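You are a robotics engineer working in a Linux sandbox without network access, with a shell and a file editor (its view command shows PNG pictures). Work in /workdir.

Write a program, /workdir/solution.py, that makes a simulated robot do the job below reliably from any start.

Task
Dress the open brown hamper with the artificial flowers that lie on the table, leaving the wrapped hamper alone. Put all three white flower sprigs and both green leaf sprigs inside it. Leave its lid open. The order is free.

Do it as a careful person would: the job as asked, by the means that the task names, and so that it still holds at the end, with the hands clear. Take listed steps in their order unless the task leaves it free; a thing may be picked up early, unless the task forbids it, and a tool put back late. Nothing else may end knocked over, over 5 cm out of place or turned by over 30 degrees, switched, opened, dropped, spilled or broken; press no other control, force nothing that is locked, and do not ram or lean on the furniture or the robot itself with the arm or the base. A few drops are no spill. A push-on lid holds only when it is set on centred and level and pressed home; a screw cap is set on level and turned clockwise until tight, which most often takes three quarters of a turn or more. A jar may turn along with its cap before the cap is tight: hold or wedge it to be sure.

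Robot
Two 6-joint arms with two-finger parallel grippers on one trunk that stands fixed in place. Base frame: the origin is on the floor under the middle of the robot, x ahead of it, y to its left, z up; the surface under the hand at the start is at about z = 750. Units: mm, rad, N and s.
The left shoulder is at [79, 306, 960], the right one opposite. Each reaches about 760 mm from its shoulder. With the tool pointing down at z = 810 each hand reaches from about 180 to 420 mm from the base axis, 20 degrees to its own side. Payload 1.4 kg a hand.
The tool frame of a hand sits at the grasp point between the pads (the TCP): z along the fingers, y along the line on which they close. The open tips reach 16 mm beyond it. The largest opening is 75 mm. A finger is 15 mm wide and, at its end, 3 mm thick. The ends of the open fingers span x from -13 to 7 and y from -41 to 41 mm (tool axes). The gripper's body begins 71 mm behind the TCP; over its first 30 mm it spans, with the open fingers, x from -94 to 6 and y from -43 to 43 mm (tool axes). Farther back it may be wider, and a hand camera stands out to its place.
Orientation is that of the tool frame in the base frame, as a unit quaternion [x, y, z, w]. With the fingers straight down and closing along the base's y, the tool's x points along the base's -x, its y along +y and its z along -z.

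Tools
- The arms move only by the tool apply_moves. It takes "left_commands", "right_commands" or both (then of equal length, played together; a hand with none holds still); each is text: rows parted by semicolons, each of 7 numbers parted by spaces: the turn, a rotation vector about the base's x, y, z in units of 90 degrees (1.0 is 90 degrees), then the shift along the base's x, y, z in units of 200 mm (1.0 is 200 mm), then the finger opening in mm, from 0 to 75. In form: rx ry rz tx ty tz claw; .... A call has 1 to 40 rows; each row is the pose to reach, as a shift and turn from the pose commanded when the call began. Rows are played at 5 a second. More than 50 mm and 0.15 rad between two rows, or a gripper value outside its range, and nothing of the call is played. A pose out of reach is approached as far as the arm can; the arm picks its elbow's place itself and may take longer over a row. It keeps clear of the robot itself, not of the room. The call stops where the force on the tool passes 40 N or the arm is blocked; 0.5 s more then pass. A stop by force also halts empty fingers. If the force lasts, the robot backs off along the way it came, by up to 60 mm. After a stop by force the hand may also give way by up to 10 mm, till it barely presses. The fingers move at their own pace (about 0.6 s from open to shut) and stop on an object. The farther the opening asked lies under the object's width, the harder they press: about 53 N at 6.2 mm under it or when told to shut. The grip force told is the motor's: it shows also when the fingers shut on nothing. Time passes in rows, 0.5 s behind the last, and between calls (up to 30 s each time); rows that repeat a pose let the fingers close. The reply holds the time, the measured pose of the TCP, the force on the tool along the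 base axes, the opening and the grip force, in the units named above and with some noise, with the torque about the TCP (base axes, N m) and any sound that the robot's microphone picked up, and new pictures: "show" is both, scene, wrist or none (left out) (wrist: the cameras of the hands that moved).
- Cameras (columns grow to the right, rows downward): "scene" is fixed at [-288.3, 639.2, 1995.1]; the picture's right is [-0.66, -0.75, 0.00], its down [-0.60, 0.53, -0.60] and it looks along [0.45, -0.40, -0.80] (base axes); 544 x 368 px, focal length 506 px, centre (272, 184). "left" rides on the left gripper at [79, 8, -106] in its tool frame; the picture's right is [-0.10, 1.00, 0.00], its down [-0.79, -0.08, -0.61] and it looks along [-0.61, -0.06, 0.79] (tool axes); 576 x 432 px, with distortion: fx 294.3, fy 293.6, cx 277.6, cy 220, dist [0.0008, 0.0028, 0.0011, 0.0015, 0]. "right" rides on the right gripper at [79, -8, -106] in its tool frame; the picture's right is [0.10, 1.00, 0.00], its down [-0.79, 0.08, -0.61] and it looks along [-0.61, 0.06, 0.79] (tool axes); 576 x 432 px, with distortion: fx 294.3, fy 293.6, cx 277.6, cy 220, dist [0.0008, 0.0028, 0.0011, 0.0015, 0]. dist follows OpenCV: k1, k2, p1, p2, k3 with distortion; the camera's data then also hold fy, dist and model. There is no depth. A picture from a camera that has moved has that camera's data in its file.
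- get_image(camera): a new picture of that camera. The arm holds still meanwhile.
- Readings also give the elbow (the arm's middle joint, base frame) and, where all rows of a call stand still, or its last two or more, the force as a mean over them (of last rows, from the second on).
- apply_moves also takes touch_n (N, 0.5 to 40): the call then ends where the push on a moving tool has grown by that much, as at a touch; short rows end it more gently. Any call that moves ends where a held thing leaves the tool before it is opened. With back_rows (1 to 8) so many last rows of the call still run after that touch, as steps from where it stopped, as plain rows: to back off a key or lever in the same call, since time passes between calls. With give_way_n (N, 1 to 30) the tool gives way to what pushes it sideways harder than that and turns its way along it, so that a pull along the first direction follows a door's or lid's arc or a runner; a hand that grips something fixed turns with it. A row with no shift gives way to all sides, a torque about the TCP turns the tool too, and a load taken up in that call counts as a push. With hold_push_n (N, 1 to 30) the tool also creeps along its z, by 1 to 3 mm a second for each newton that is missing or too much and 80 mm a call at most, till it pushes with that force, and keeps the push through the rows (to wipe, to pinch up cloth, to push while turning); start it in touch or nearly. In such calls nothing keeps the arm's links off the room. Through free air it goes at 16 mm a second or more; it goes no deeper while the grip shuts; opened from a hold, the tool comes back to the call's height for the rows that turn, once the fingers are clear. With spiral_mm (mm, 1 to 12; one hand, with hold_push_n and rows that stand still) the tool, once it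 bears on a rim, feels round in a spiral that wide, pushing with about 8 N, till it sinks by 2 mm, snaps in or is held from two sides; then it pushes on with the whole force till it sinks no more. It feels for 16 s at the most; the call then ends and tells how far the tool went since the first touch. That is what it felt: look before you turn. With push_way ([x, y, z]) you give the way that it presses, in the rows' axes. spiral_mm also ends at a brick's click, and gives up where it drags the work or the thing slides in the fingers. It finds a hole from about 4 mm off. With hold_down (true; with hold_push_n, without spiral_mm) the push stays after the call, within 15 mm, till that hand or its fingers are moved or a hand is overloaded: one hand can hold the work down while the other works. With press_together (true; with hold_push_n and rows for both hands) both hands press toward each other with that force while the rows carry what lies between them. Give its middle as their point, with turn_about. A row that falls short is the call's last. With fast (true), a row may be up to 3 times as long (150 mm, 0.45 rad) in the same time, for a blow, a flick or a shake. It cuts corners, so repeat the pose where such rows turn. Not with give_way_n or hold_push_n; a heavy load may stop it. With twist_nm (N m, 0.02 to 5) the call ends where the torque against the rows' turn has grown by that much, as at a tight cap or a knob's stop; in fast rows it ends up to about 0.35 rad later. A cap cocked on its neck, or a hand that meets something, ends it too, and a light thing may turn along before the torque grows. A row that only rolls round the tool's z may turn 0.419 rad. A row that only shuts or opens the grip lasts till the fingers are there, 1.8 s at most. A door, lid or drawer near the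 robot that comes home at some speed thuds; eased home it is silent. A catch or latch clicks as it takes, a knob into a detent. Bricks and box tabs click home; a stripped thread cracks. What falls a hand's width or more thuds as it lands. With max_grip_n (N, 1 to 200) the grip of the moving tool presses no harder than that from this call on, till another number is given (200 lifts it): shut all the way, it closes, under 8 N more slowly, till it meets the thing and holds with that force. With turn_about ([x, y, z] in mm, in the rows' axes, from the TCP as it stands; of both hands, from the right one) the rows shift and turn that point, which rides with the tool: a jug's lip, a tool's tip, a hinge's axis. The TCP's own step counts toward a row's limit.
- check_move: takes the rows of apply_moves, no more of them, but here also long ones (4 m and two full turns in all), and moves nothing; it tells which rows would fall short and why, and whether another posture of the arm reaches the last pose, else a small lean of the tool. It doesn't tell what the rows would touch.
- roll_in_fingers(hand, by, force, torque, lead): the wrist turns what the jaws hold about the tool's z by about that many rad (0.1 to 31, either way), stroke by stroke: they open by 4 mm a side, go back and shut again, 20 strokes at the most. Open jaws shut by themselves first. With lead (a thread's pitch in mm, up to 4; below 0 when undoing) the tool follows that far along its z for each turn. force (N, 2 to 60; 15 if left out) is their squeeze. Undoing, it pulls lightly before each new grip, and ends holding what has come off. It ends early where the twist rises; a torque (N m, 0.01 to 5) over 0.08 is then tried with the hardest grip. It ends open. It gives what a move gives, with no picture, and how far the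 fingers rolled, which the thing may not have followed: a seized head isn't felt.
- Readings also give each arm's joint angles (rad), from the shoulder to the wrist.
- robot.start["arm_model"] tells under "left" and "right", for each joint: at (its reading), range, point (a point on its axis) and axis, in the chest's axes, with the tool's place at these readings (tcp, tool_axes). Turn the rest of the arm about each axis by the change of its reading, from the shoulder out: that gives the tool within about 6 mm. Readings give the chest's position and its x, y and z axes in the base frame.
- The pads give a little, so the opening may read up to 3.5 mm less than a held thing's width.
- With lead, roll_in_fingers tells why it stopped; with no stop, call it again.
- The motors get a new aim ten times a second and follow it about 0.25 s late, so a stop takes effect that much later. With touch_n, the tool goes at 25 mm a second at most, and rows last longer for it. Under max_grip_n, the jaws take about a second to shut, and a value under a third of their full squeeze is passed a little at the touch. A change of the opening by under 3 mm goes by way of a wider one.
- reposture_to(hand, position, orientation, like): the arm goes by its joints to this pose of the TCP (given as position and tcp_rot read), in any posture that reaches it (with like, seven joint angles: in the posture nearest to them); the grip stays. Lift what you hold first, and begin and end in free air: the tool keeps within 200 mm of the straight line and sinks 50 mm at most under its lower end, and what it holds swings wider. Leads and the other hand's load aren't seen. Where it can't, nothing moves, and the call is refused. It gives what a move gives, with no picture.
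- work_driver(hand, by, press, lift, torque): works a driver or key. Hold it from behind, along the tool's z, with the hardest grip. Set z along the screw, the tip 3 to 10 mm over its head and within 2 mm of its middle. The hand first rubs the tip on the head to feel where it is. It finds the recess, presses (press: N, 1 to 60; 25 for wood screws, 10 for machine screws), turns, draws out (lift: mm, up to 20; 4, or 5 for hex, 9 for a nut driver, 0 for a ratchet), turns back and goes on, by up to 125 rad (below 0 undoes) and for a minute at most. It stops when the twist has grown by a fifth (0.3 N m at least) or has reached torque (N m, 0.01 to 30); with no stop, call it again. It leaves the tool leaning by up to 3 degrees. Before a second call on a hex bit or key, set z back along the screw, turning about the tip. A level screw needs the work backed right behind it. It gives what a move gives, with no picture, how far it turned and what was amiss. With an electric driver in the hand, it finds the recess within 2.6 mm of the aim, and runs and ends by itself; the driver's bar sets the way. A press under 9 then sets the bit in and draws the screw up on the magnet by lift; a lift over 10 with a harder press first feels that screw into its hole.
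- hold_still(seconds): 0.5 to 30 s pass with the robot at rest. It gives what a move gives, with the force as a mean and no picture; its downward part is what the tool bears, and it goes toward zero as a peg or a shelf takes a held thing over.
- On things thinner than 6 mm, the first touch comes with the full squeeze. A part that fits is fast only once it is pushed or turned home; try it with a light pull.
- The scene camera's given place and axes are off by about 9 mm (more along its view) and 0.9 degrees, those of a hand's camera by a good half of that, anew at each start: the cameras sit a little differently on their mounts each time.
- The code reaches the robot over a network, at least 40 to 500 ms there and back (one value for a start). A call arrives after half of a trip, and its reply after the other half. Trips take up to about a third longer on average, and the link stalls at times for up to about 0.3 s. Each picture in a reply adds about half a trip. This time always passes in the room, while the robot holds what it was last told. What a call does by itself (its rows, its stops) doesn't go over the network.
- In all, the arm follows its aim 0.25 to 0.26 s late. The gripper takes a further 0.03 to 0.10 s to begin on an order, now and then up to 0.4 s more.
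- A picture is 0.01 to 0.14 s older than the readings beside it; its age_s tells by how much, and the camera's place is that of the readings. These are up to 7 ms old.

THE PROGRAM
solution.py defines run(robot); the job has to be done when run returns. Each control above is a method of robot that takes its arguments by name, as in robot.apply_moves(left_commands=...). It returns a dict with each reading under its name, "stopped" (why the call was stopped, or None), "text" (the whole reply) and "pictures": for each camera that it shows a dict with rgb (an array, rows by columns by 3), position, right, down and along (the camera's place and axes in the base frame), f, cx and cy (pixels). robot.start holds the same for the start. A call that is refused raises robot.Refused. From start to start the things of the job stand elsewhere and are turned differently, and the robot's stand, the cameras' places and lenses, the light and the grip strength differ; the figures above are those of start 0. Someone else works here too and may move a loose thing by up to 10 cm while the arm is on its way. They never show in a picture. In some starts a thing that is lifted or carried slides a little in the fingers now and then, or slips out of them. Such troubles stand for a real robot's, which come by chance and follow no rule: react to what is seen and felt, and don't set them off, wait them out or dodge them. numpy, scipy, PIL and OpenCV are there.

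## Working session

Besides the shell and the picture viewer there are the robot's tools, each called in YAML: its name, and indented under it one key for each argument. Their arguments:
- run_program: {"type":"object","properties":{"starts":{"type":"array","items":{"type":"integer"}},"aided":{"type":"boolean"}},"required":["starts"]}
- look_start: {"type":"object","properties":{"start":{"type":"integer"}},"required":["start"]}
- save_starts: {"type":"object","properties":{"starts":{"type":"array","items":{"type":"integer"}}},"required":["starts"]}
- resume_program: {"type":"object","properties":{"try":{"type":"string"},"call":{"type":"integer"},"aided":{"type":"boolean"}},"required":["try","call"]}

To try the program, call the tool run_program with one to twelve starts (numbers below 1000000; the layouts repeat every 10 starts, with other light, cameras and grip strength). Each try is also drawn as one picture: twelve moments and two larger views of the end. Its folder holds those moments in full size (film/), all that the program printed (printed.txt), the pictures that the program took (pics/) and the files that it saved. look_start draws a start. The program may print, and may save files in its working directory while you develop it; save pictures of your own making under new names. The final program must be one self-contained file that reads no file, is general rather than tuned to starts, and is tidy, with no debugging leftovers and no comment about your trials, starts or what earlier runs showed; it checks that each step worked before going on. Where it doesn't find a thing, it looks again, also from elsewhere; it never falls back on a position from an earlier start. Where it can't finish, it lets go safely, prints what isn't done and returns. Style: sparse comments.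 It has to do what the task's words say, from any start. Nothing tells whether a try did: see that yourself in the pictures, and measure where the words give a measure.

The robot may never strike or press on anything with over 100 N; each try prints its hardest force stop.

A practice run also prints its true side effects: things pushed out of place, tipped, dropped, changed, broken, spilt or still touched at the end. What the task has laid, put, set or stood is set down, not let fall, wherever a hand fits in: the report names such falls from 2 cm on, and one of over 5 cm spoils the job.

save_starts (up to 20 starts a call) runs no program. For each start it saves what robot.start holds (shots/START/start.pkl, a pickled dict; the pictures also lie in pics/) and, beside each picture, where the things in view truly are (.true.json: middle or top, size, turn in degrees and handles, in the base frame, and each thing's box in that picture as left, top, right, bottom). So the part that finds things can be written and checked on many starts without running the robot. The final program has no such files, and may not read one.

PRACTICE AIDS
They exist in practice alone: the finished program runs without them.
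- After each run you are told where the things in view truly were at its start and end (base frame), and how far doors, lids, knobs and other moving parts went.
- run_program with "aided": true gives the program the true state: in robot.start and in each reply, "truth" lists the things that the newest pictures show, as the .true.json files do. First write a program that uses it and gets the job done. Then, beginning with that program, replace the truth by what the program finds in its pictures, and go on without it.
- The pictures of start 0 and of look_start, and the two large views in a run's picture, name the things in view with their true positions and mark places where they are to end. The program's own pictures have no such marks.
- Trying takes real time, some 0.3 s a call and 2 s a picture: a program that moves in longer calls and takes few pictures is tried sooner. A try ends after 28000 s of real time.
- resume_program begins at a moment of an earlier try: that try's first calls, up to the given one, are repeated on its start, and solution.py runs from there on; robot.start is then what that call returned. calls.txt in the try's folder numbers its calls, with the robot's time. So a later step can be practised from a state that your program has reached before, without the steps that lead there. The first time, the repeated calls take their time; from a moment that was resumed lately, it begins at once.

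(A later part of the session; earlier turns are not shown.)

View /workdir/viz/a.png

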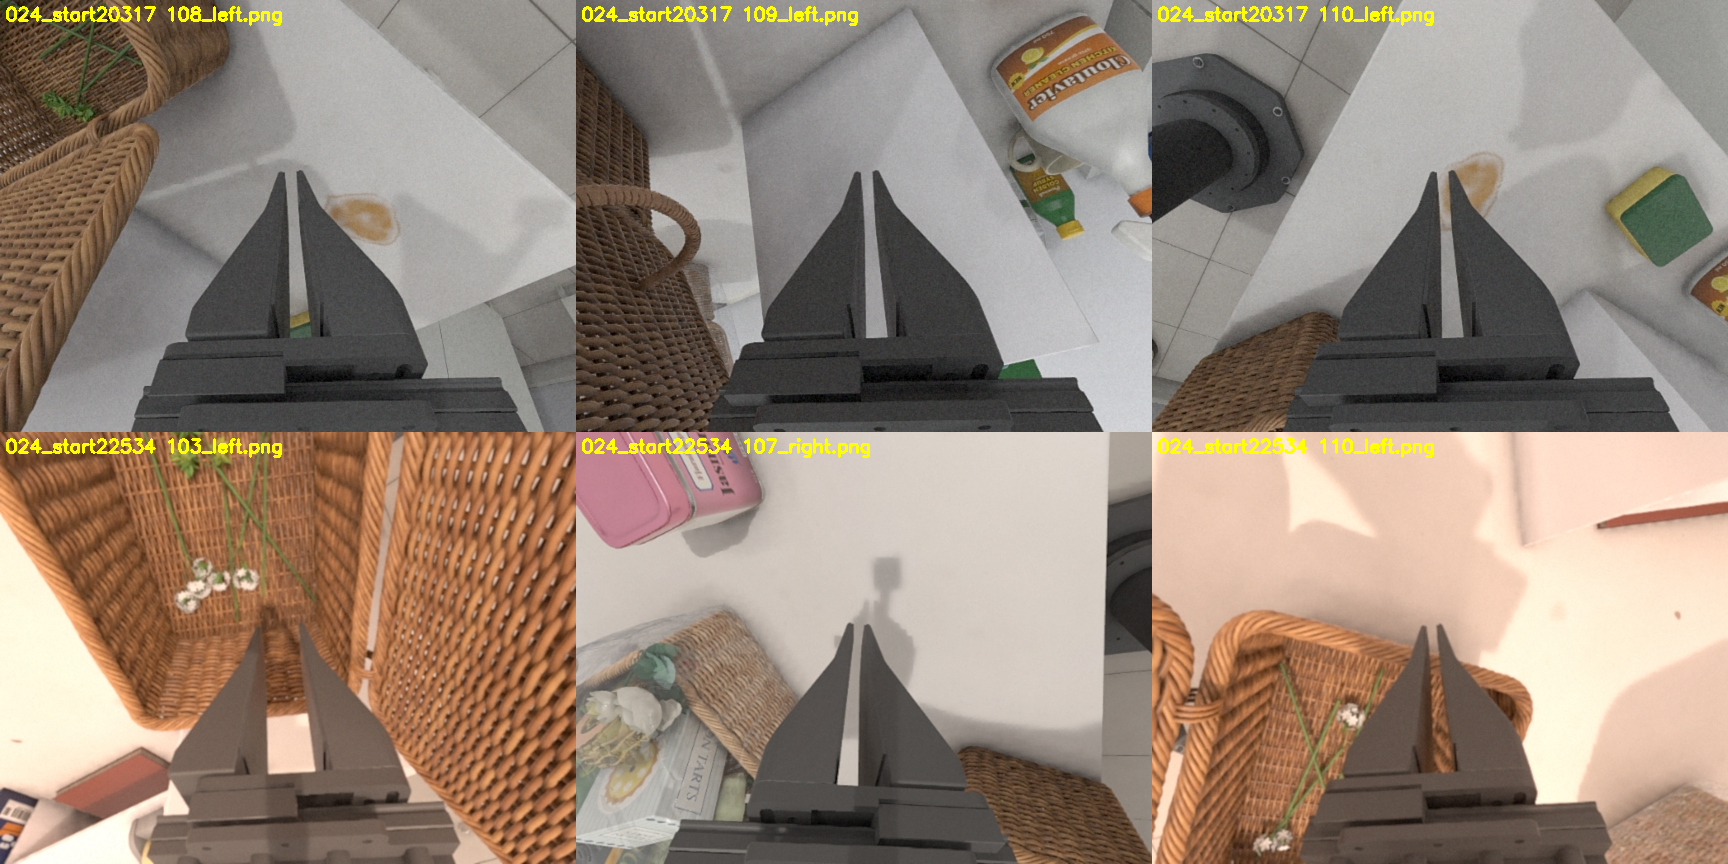

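```bash
cd /workdir/dev; wc -l p*.py; cat p0_head.py p1_kin.py p2_hamper.py
```

```text
   45 p0_head.py
  105 p1_kin.py
   70 p2_hamper.py
  258 p3_view.py
  189 p4_sprig.py
  253 p5_plan.py
  498 p6_job.py
   17 picks.py
   14 post.py
    9 pv.py
 1458 total
"""Put the five sprigs that lie on the table into the open hamper.

The hamper's outline in the pictures gives its pose and each arm's joint offsets. A hand camera finds the
sprigs by their stems; each is pinched by the stem, carried on a planned path and laid on the hamper's floor.
Lengths are in mm and angles in rad, in the base frame unless said otherwise.
"""
from copy import copy
from dataclasses import dataclass, replace

import cv2
import numpy as np
from scipy.spatial.transform import Rotation as Rot

HANDS = ('left', 'right')
CAMERAS = ('scene',) + HANDS
SPRIG_COUNT = 5
TABLE = 750.
UP = np.array([0., 0., 1.])
RNG = np.random.default_rng(1)


def unit(v):
    return v / np.maximum(np.linalg.norm(v, axis=-1, keepdims=True), 1e-9)


def dot(a, b):
    return (a * b).sum(-1)


def heading(angle):
    return np.stack([np.cos(angle), np.sin(angle), np.zeros_like(angle)], -1)


def ramp(v, a, b):
    return np.clip((v - a) / (b - a), 0, 1)


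def disc(n):
    return cv2.getStructuringElement(cv2.MORPH_ELLIPSE, (n, n))


def other_hand(hand):
    return HANDS[hand == 'left']


# ---------------------------------------------------------------- arm

ROOT = {'left': np.array([60., 300., 960.]), 'right': np.array([60., -300., 960.])}
SHOULDER_OUT, UPPER, LINK4 = 20., 264., 74.
FORE, FORE_BEND = np.hypot(245., 60.), np.arctan2(60., 245.)
WRIST = np.array([-44., 0., -166.3])
TIP = np.array([0., 0., 16.])
STAND, MAST = (140., 892.), (-75., 35.)  # front, with a margin, and top; x and radius
Q_LO = np.array([-1.6, -.9, .035, -1.535, -1.535, -2.059])
Q_HI = np.array([1.6, 2.059, 2.7, 1.535, 1.535, 2.059])


def forward(hand, q):
    """Tool pose (p, R) and the places of the joints, for any number of postures."""
    out, side = heading(q[..., 0]), heading(q[..., 0] + np.pi / 2)
    pitch = np.cumsum(q[..., 1:4], -1)

    def way(a):
        return np.sin(a)[..., None] * out + np.cos(a)[..., None] * UP

    shoulder = ROOT[hand] + SHOULDER_OUT * out
    elbow = shoulder + UPPER * way(pitch[..., 0])
    knuckle = elbow + FORE * way(pitch[..., 1] - FORE_BEND)
    wrist = knuckle + LINK4 * way(pitch[..., 2])
    axis = way(pitch[..., 2] - np.pi / 2)
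    z = np.cos(q[..., 4:5]) * way(pitch[..., 2]) + np.sin(q[..., 4:5]) * side
    x = -np.cos(q[..., 5:6]) * axis + np.sin(q[..., 5:6]) * np.cross(axis, z)
    R = np.stack([x, np.cross(z, x), z], -1)
    return dict(p=wrist - R @ WRIST, R=R, shoulder=shoulder, elbow=elbow, knuckle=knuckle,
                wrist=wrist, axis=axis, fore=way(pitch[..., 1]))


def inverse(hand, p, R):
    """The posture for a tool pose; out of reach, the elbow's angle comes out too small."""
    w = p + R @ WRIST - ROOT[hand]
    q1 = np.arctan2(w[..., 1], w[..., 0])
    out, side = heading(q1), heading(q1 + np.pi / 2)
    x, z = R[..., 0], R[..., 2]
    pitch = np.arctan2(dot(z, out), z[..., 2]) % (2 * np.pi)
    axis = -np.cos(pitch)[..., None] * out + np.sin(pitch)[..., None] * UP
    r = dot(w, out) - SHOULDER_OUT - LINK4 * np.sin(pitch)
    h = w[..., 2] - LINK4 * np.cos(pitch)
    c = (r * r + h * h - UPPER ** 2 - FORE ** 2) / (2 * UPPER * FORE)
    bend = np.where(c < 1, np.arccos(np.clip(c, -1, 1)), 1 - c)
    q2 = np.arctan2(r, h) - np.arctan2(FORE * np.sin(bend), UPPER + FORE * np.cos(bend))
    q3 = bend + FORE_BEND
    q5 = np.arcsin(np.clip(dot(z, side), -1, 1))
    q6 = np.arctan2(dot(x, np.cross(axis, z)), -dot(x, axis))
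    return np.stack([q1, q2, q3, pitch - q2 - q3, q5, q6], -1)


def joint_room(q):
    """How far a posture is from the joints' ends, a straight elbow, and a wrist right over the shoulder."""
    wrist_out = np.sin(np.cumsum(q[..., 1:4], -1) - [0, FORE_BEND, 0]) @ [UPPER, FORE, LINK4]
    return np.minimum.reduce([np.minimum(q - Q_LO, Q_HI - q).min(-1), (q[..., 2] - FORE_BEND - .33) / 2,
                              (wrist_out - 70) / 400])


def tool_axes(yaw, pitch, roll):
    """Fingers down, the camera facing along yaw; pitch lifts the tips that way, roll turns about it."""
    ahead, left = heading(yaw), heading(yaw + np.pi / 2)
    cp, sp, cr, sr = (f(a)[..., None] for a in (pitch, roll) for f in (np.cos, np.sin))
    y, down = cr * left + sr * UP, sr * left - cr * UP
    return np.stack([-cp * ahead + sp * down, y, sp * ahead + cp * down], -1)


def tip_posture(hand, tip, R):
    return inverse(hand, tip - R @ TIP, R)


def hand_balls(opening):
    """Rows of x, y, z in the tool frame, radius and the clearance wanted."""
    w = opening / 2
    half = [(-2, w, 8, 7, 14), (-14, w + 2, -14, 14, 16), (-7, w + 6, -38, 13, 18), (-40, w + 6, -40, 13, 18),
            (-7, w + 10, -62, 13, 20), (-82, w + 10, -64, 13, 20),
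            (-7, 34, -79, 14, 22), (-44, 34, -79, 14, 22), (-82, 34, -79, 14, 22)]
    middle = [(-44, 0, -100, 31, 25), (-44, 0, -130, 31, 28), (-82, 0, -96, 16, 22),
              (10, 0, -112, 9, 18), (35, 0, -112, 9, 18), (60, 0, -112, 9, 18), (85, 0, -114, 20, 18)]
    return np.array(half + [(x, -y, z, r, m) for x, y, z, r, m in half] + middle, float)


def arm_balls(hand, q, tool_balls):
    """Centres, radii and wanted clearances of balls that cover the arm, the tool's balls first."""
    f = forward(hand, q)
    tool = f['p'][..., None, :] + tool_balls[..., :3] @ np.swapaxes(f['R'], -1, -2)
    links = [(f['wrist'], 36), (f['wrist'] + 48 * f['axis'], 39), (f['knuckle'], 38),
             ((f['wrist'] + f['knuckle']) / 2 + 35 * f['axis'], 36), (f['elbow'], 52)]
    links += [(f['knuckle'] - d * f['fore'], 31) for d in (45, 85, 125, 165, 210)]
    links += [(f['elbow'] + t * (f['shoulder'] - f['elbow']), 38) for t in (.25, .5, .75)]
    sizes = tool_balls.reshape(-1, *tool_balls.shape[-2:])[0]
    return (np.concatenate([tool, np.stack([c for c, _ in links], -2)], -2),
            np.r_[sizes[:, 3], [r for _, r in links]], np.r_[sizes[:, 4], [32.] * len(links)])


def robot_distance(hand, q, C, tool_count):
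    """Distance of an arm's balls to the stand and the mast, and of the tool's balls to its own upper arm."""
    x, y, z = np.moveaxis(C, -1, 0)
    stand = np.hypot(np.maximum(x - STAND[0], 0), np.maximum(z - STAND[1], 0))
    d = np.minimum(stand, np.hypot(x - MAST[0], y) - MAST[1])
    f = forward(hand, q)
    way = (f['elbow'] - f['shoulder'])[..., None, :] / UPPER
    offset = C[..., :tool_count, :] - f['shoulder'][..., None, :]
    upper = np.linalg.norm(offset - np.clip(dot(offset, way), -40, UPPER)[..., None] * way, axis=-1) - 45
    d[..., :tool_count] = np.minimum(d[..., :tool_count], upper)
    return d
# ---------------------------------------------------------------- hamper

# The hamper's own frame: origin on the table under its middle, the lid on the -x side.
RIM, FLOOR = 127., 9.
MOUTH_HALF = np.array([84., 127.])
LID_MIDDLE = np.array([-134., 0., 223.])
LID_AXES = Rot.from_euler('y', -110, degrees=True).as_matrix()
LID_BOXES = np.array([[0, 0, 0, 97, 142, 8], [0, 0, 35, 14, 55, 32], [95, 0, -28, 10, 18, 30]], float)


def rounded(a, b, r, z):
    t = np.radians([0, 30, 60, 90])
    corner = np.stack([a - r + r * np.cos(t), b - r + r * np.sin(t), np.full(4, z)], 1)
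    return np.vstack([corner * [sx, sy, 1] for sx in (1, -1) for sy in (1, -1)])


BODY_HULL = np.vstack([rounded(93, 136, 20, RIM), rounded(98, 141, 25, RIM - 7), rounded(86, 130, 19, 0)])
LID_HULL = LID_MIDDLE + np.vstack([rounded(93, 138, 33, -4), rounded(97, 142, 37, 0),
                                   rounded(93, 138, 33, 4)]) @ LID_AXES.T
HULL = np.vstack([BODY_HULL, LID_HULL])


def hamper_axes(pose):
    c, s = np.cos(pose[2]), np.sin(pose[2])
    return np.array([[c, -s, 0], [s, c, 0], [0, 0, 1]])


def from_hamper(pose, P):
    return P @ hamper_axes(pose).T + [pose[0], pose[1], TABLE]


def to_hamper(pose, P):
    return (P - [pose[0], pose[1], TABLE]) @ hamper_axes(pose)


def box_distance(P, half):
    d = [np.abs(P[..., k]) - half[k] for k in range(len(half))]
    return np.sqrt(sum(np.maximum(v, 0) ** 2 for v in d)) + np.minimum(np.maximum.reduce(d), 0)


def hamper_distance(pose, P):
    """Distance to the walls, the lid, its handle and its loop."""
    L = to_hamper(pose, P).astype(np.float32)
    height = np.clip(L[..., 2] / (RIM - 7), 0, 1)
    wall = box_distance(L, (64 + 9 * height, 108 + 8 * height)) - 18
    d = np.hypot(wall, np.maximum(L[..., 2] - RIM + 7, 0)) - 4 - 3 * height
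    L = ((L - LID_MIDDLE) @ LID_AXES).astype(np.float32)
    for box in LID_BOXES.astype(np.float32):
        d = np.minimum(d, box_distance(L - box[:3], box[3:]))
    return d


def in_hamper(pose, P):
    return box_distance(to_hamper(pose, P), MOUTH_HALF) < 0


def hamper_hides(pose, eye, points):
    """Whether a wall or the lid stands between each eye and each point."""
    a, b = to_hamper(pose, eye)[..., None, :], to_hamper(pose, points)

    def crosses(u, v, half):
        enter, leave = 0, 1
        for k in range(3):
            t = [(sign * half[k] - u[..., k]) / (v[..., k] - u[..., k] + 1e-6) for sign in (-1, 1)]
            enter, leave = np.maximum(enter, np.minimum(*t)), np.minimum(leave, np.maximum(*t))
        return enter < leave

    wall = np.where(in_hamper(pose, points), ~crosses(a - UP * RIM, b - UP * RIM, (*MOUTH_HALF, .1)),
                    crosses(a, b, (100, 143, RIM)))
    return wall | crosses((a - LID_MIDDLE) @ LID_AXES, (b - LID_MIDDLE) @ LID_AXES, (102, 147, 14))
```

```bash
cd /workdir/dev; cat p5_plan.py
```

```text
# ---------------------------------------------------------------- planning

GRASP_OPENING, RELEASE_OPENING, LOOK_OPENING = 30., 18., 4.
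HIGH_HOVER, LOW_HOVER = 85., 28.
CROWDED = .75
MAP_CORNER, MAP_STEP, MAP_SIZE = np.array([-200., -1000.]), 5., (400, 260)


def search(cost, lo, hi, first, rounds, each, seeds=None):
    """Minimise a cost over a box by sampling, then by ever finer sampling round the best."""
    lo, hi = np.array(lo, float), np.array(hi, float)
    X = RNG.uniform(lo, hi, (first, len(lo)))
    if seeds is not None:
        X = np.vstack([np.clip(seeds, lo, hi), X])
    c = cost(X)
    for done in np.arange(rounds) / rounds:
        best = np.argsort(c)[:int(40 - 30 * done)]
        X, c = X[best], c[best]
        parents = X[(RNG.random(each) ** 2 * len(X)).astype(int)]
        step = RNG.normal(size=parents.shape) * (RNG.random(parents.shape) < max(.3, 2 / len(lo)))
        new = np.clip(parents + step * (hi - lo) * .14 * .1 ** done, lo, hi)
        X, c = np.vstack([X, new]), np.r_[c, cost(new)]
    return X[np.argmin(c)], c.min()


def load_balls(back, front, pitch, head_ahead):
    """Balls along a held sprig that reaches from back to front, counted from the tips along the heading."""
    back, front, pitch, head_ahead = np.broadcast_arrays(back, front, pitch, head_ahead)
    tail, head = np.where(head_ahead, back + 3, front - 3), np.where(head_ahead, front - 15, back + 15)
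    s = tail[..., None] + (head - tail)[..., None] * np.linspace(0, 1, 8)
    c, n = np.cos(pitch)[..., None], np.sin(pitch)[..., None]
    return np.stack(np.broadcast_arrays(-s * c, 0 * s, 12 + s * n, np.array([0] * 6 + [5, 12]), 24), -1)


class Space:
    """What is known about the room round the arms, and what it costs to be somewhere in it."""

    def __init__(self, calibration):
        self.calibration = calibration
        self.caution, self.posts = 1., []
        self.berth = 30.  # kept from the hamper, on top of the clearance, till a hand has seen it
        self.free = np.zeros(MAP_SIZE, np.uint8)
        self.mark_free(np.array([[240, -620], [240, 620]]))

    @property
    def hamper(self):
        return self.calibration['hamper']

    def mark_free(self, points):
        """The space over these points, and from there back to the robot, is taken to hold nothing else."""
        points = np.vstack([points[:, :2] + shift for shift in ([0, 0], [-40, 45], [-40, -45])])
        outline = np.vstack([points, points * [0, 1] - [200, 0], points * [0, .5] - [200, 0]])
        cells = np.round((outline - MAP_CORNER) / MAP_STEP).astype(np.int32)
        cv2.fillConvexPoly(self.free, cv2.convexHull(cells), 1)
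        self.beyond = MAP_STEP * (cv2.distanceTransform(1 - self.free, cv2.DIST_L2, 5)
                                  - cv2.distanceTransform(self.free, cv2.DIST_L2, 5))

    def intrusion(self, C, radius):
        """How far each ball reaches into space that isn't known to be free."""
        cell = np.clip(((C[..., :2] - MAP_CORNER) / MAP_STEP).astype(int), 0, np.array(MAP_SIZE[::-1]) - 1)
        depth = self.beyond[cell[..., 1], cell[..., 0]] + radius + 8
        return np.maximum(depth, 0) * ramp(C[..., 2] - radius, 1130, 1080)

    def note_bump(self, hand, q, opening):
        """What an arm has met is taken to stand, like posts, where the arm reaches farthest into the unknown."""
        tool = hand_balls(opening)
        C, radius, _ = arm_balls(hand, q, tool[tool[:, 2] < -30])
        depth = self.intrusion(C, radius)
        self.posts += list(C[depth > .7 * depth.max()])
        self.caution = 2.
        say('bump', depth.max(), C[depth > .7 * depth.max()].round())

    def judge(self, hand, q, opening, load=None, lowest=None):
        """For each posture: crowding (0: all the clearance wanted, 1: touching), a cost, and the intrusion."""
        tool = hand_balls(opening)
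        bulky = tool[:, 2] < -50
        if load is not None:
            tool = np.concatenate([np.broadcast_to(tool, load.shape[:-2] + tool.shape), load], -2)
        C, radius, wanted = arm_balls(hand, q, tool)
        z = C[..., 2]
        d = np.minimum(robot_distance(hand, q, C, tool.shape[-2]), hamper_distance(self.hamper, C) - self.berth)
        d = np.where(np.pad(bulky, (0, len(radius) - len(bulky))), np.minimum(d, z - TABLE - FLOOR), d)
        if lowest is not None:
            d = np.minimum(d, z - lowest)
        room = joint_room(q - self.calibration[hand])
        crowding = np.maximum(np.maximum(1 - (d - radius) / wanted, 0).max(-1), (room < .05) * (1.5 - 10 * room))
        cost = 6 * crowding ** 2 + 20 * np.maximum(crowding - .55, 0) + ramp(room, .15, .05)
        for top in self.posts:
            gap = np.linalg.norm(np.maximum(C - top, [-np.inf, -np.inf, 0]), axis=-1) - radius
            cost += 4 * ramp(gap.min(-1), 20, -30)
        of_hand, of_arm = (part.max(-1) for part in np.split(self.intrusion(C, radius), [tool.shape[-2]], -1))
        depth = np.maximum(of_hand, of_arm)
        return crowding, cost + self.caution * (of_hand / 60 + of_arm / 25 + (depth / 130) ** 2), depth

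    def judge_stroke(self, hand, Q, opening, load=None):
        """The same for strokes of several postures each; those out of reach are not looked at further."""
        room = joint_room(Q - self.calibration[hand]).min(1)
        crowding, cost = 5 - room, 300 - 100 * room
        ok = room > .05
        if ok.any():
            if load is not None and load.ndim == 3:
                load = load[ok, None]
            crowding[ok], cost[ok], _ = (value.max(1) for value in self.judge(hand, Q[ok], opening, load))
        return crowding, cost


def stroke(hand, tip, R, heights, lean):
    """Postures with the tips at these heights over a spot; on the way up the tool may lean for reach."""
    out = unit((tip - ROOT[hand]) * [1, 1, 0])
    Q = []
    for height in heights:
        share = lean[:, None] * (height / heights[-1]) ** 2
        turn = Rot.from_rotvec(np.cross(out, UP) * share).as_matrix()
        Q.append(tip_posture(hand, tip + UP * height, turn @ R))
    return np.stack(Q, 1)


PICK_HEIGHTS = (0., LOW_HOVER, 55., HIGH_HOVER)
PLACE_HEIGHTS = (0., 30., 60., 85., 110., 135., 165.)
PICK_LO, PICK_HI = [0, 0, -.3, -.55, 0], [1, 1.999, .8, .55, .2]
PLACE_LO, PLACE_HI = [-45, -45, -.55, 0, -.35, -.7, 0], [45, 45, .55, 1.999, .35, .7, .4]


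def pick_options(space, hand, sprig, X):
    """X: place along the stem, which way the hand faces, pitch, roll and lean."""
    s = sprig.grips[np.minimum((X[:, 0] * len(sprig.grips)).astype(int), len(sprig.grips) - 1)]
    flipped, pitch, roll = X[:, 1] >= 1, X[:, 2], X[:, 3]
    tip = sprig.at(s) + UP * 7 * np.abs(np.sin(pitch))[:, None]
    Q = stroke(hand, tip, tool_axes(sprig.angle + np.pi * flipped, pitch, roll), PICK_HEIGHTS, X[:, 4])
    crowding, cost = space.judge_stroke(hand, Q, GRASP_OPENING)
    back, front = np.where(flipped, s - sprig.head, sprig.tail - s), np.where(flipped, s - sprig.tail, sprig.head - s)
    cost += (pitch / .45) ** 2 + (roll / .2) ** 2 + (X[:, 4] / .3) ** 2 + ((back + front) / 110) ** 2
    return dict(Q=Q, crowding=crowding, cost=cost, tip=tip, hold=np.stack([back, front, pitch, ~flipped], -1))


def place_options(space, hand, hold, X, laid=()):
    """X: the sprig's middle and its turn in the hamper, which way the hand faces, slope, roll and lean."""
    back, front, pitch, head_ahead = hold.T
    yaw = space.hamper[2] + np.pi / 2 + X[:, 2] + np.pi * (X[:, 3] >= 1)
    slope, roll = X[:, 4], X[:, 5]
    tip = from_hamper(space.hamper, np.c_[X[:, :2], np.full(len(X), FLOOR)])
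    tip -= heading(yaw) * ((back + front) / 2)[:, None]
    lift = np.maximum(-slope * front, -slope * back)
    tip[:, 2] += lift + 7 * np.abs(np.sin(pitch))
    Q = stroke(hand, tip, tool_axes(yaw, pitch + slope, roll), PLACE_HEIGHTS, X[:, 6])
    crowding, cost = space.judge_stroke(hand, Q, RELEASE_OPENING, load_balls(back, front, pitch, head_ahead > 0))
    cost += (lift / 12) ** 2 + (roll / .5) ** 2 + (X[:, 6] / .4) ** 2
    for points in laid:
        cost += .4 * ramp(np.linalg.norm(to_hamper(space.hamper, tip)[:, None, :2] - points, axis=-1).min(1), 25, 8)
    return dict(Q=Q, crowding=crowding, cost=cost, tip=tip, yaw=yaw)


def plan_transfer(space, sprig):
    """The hand and the pick option from which the sprig is best laid in the hamper; None for both if there is none."""
    n = len(PICK_LO)

    def judge(hand, X):
        pick = pick_options(space, hand, sprig, X[:, :n])
        place = place_options(space, hand, pick['hold'], X[:, n:])
        return np.maximum(pick['crowding'], place['crowding']), pick['cost'] + place['cost']

    def plan(hand):
        X = RNG.uniform(PICK_LO, PICK_HI, (1500, n))
        picks = X[np.argsort(pick_options(space, hand, sprig, X)['cost'])[:250]]
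        seeds = np.c_[np.repeat(picks, 20, 0), RNG.uniform(PLACE_LO, PLACE_HI, (5000, len(PLACE_LO)))]
        x, cost = search(lambda X: judge(hand, X)[1], PICK_LO + PLACE_LO, PICK_HI + PLACE_HI, 1, 30, 200, seeds)
        return judge(hand, x[None])[0][0] > CROWDED, cost, hand, tuple(x[:n])

    plans = []
    for attempt in range(6):
        plans += map(plan, HANDS)
        crowded, cost, hand, x = min(plans)
        if not crowded and cost < 4 + 3 * attempt:
            break
    say('transfer', hand, sprig, np.array(x) * [100, 1, 57, 57, 57], 'cost %.1f' % cost, crowded, attempt)
    return (None, None) if crowded else (hand, np.array(x))


def hump(values, floor=0.):
    """How far values along a path rise above the floor, leaving aside what only fades away from either end."""
    fading = np.maximum(np.minimum.accumulate(values, -1), np.minimum.accumulate(values[..., ::-1], -1)[..., ::-1])
    return (values - np.maximum(fading, floor)).max(-1)


def plan_path(space, hand, start, goal, opening, load=None):
    """Postures that lead clear of everything from start to goal, or None."""
    direct = np.linspace(start, goal, 5)
    ends = forward(hand, direct[::4])

    def judge(X, count):
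        corners = direct + np.pad(X.reshape(-1, 3, 6), ((0, 0), (1, 1), (0, 0)))
        legs = np.diff(corners, axis=1)
        Q = (corners[:, :-1, None] + np.linspace(0, 1, count)[:, None] * legs[:, :, None]).reshape(len(X), -1, 6)
        crowding, cost, depth = space.judge(hand, Q, opening, load, lowest=TABLE + 40)
        if load is not None:
            cost += (np.maximum(ends['p'][:, 0].min() - forward(hand, Q)['p'][..., 0], 0) / 60) ** 2
        length = np.linalg.norm(legs * [2, 1.5, 1.5, 1, 1, .5], axis=-1)
        per_length = .6 + .15 * length + (cost + depth / 12).reshape(len(X), 4, count).mean(2)
        return corners, crowding, depth, 2 * hump(cost) + hump(depth) / 5 + (per_length * length).sum(1)

    def detours(count):
        """Paths that first draw up and back from either end."""
        shifts = RNG.uniform([-200, -120, 0], [40, 120, 330], (count, 2, 3)) * RNG.random((count, 1, 1)) ** .5
        first, last = np.moveaxis(inverse(hand, ends['p'] + shifts, ends['R']), 1, 0)
        corners = np.stack([first, (first + last) / 2, last], 1) - direct[1:4]
        return (corners + RNG.normal(size=corners.shape) * [[.1], [.25], [.1]]).reshape(count, -1)

    best, path = np.zeros((1, 18)), None
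    for count, effort in ((7, 50), (10, 120), (13, 250)):
        seeds = np.vstack([best * np.linspace(0, 1, 8)[:, None], detours(12 * effort)])
        best = search(lambda X: judge(X, count)[3], [-1.2] * 18, [1.2] * 18, 1, 36, effort, seeds)[0][None]
        corners, crowding, depth, _ = (value[0] for value in judge(best, 30))
        say('path', '%.2f %.2f %.2f' % (crowding.max(), hump(crowding), hump(depth)))
        if hump(crowding, CROWDED + .1) < .05:
            path = corners[1:]
            if hump(depth, 10) < 6 and hump(crowding, .4) < .05:
                break
    return path


def visibility(view, camera, hamper, points, covered):
    """How well each camera (from 0 to 1) shows each point; covered marks the pixels that are of no use."""
    uv, depth = view.project(camera, points)
    clear = cv2.erode((~covered).astype(np.uint8), disc(31), borderValue=0)
    sight = camera[0][..., None, :] - points
    distance = np.linalg.norm(sight, axis=-1)
    on_table = points[:, 2] < TABLE + 50
    flat = ramp(sight[..., 2] / distance, .5, .85) * ramp(distance, 520, 330) * ~hamper_hides(hamper, camera[0], points)
    return lookup(clear, uv) * (depth > 150) * np.where(on_table, flat, ramp(distance, 650, 400))


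def plan_look(space, view, start, points, worth, used):
    """A posture from which the hand's camera shows the points that are worth most, away from the used places."""
    hand = view.name
    covered = view.finger_mask(LOOK_OPENING) > 0

    def postures(X):
        out = np.arctan2(X[:, 1] - ROOT[hand][1], X[:, 0] - ROOT[hand][0])
        return tip_posture(hand, X[:, :3], tool_axes(out + X[:, 3], X[:, 4], X[:, 5]))

    def judge(Q):
        camera = view.hand_camera(Q)
        crowding, cost, _ = space.judge(hand, Q, LOOK_OPENING, lowest=TABLE + 70)
        for place in used:
            cost += 4 * ramp(np.linalg.norm(camera[0] - place, axis=-1), 110, 30)
        gain = visibility(view, camera, space.hamper, points, covered) @ worth / worth.sum()
        return gain, 2 * cost + .3 * np.linalg.norm(Q - start, axis=-1) - 20 * gain + 100 * (crowding > .4)

    y = ROOT[hand][1]
    x, cost = search(lambda X: judge(postures(X))[1], [170, y - 450, TABLE + 90, -1.9, -.6, -.5],
                     [560, y + 450, TABLE + 300, 1.9, .6, .5], 3000, 16, 150)
    q = postures(x[None])
    return q[0], judge(q)[0][0], cost
```

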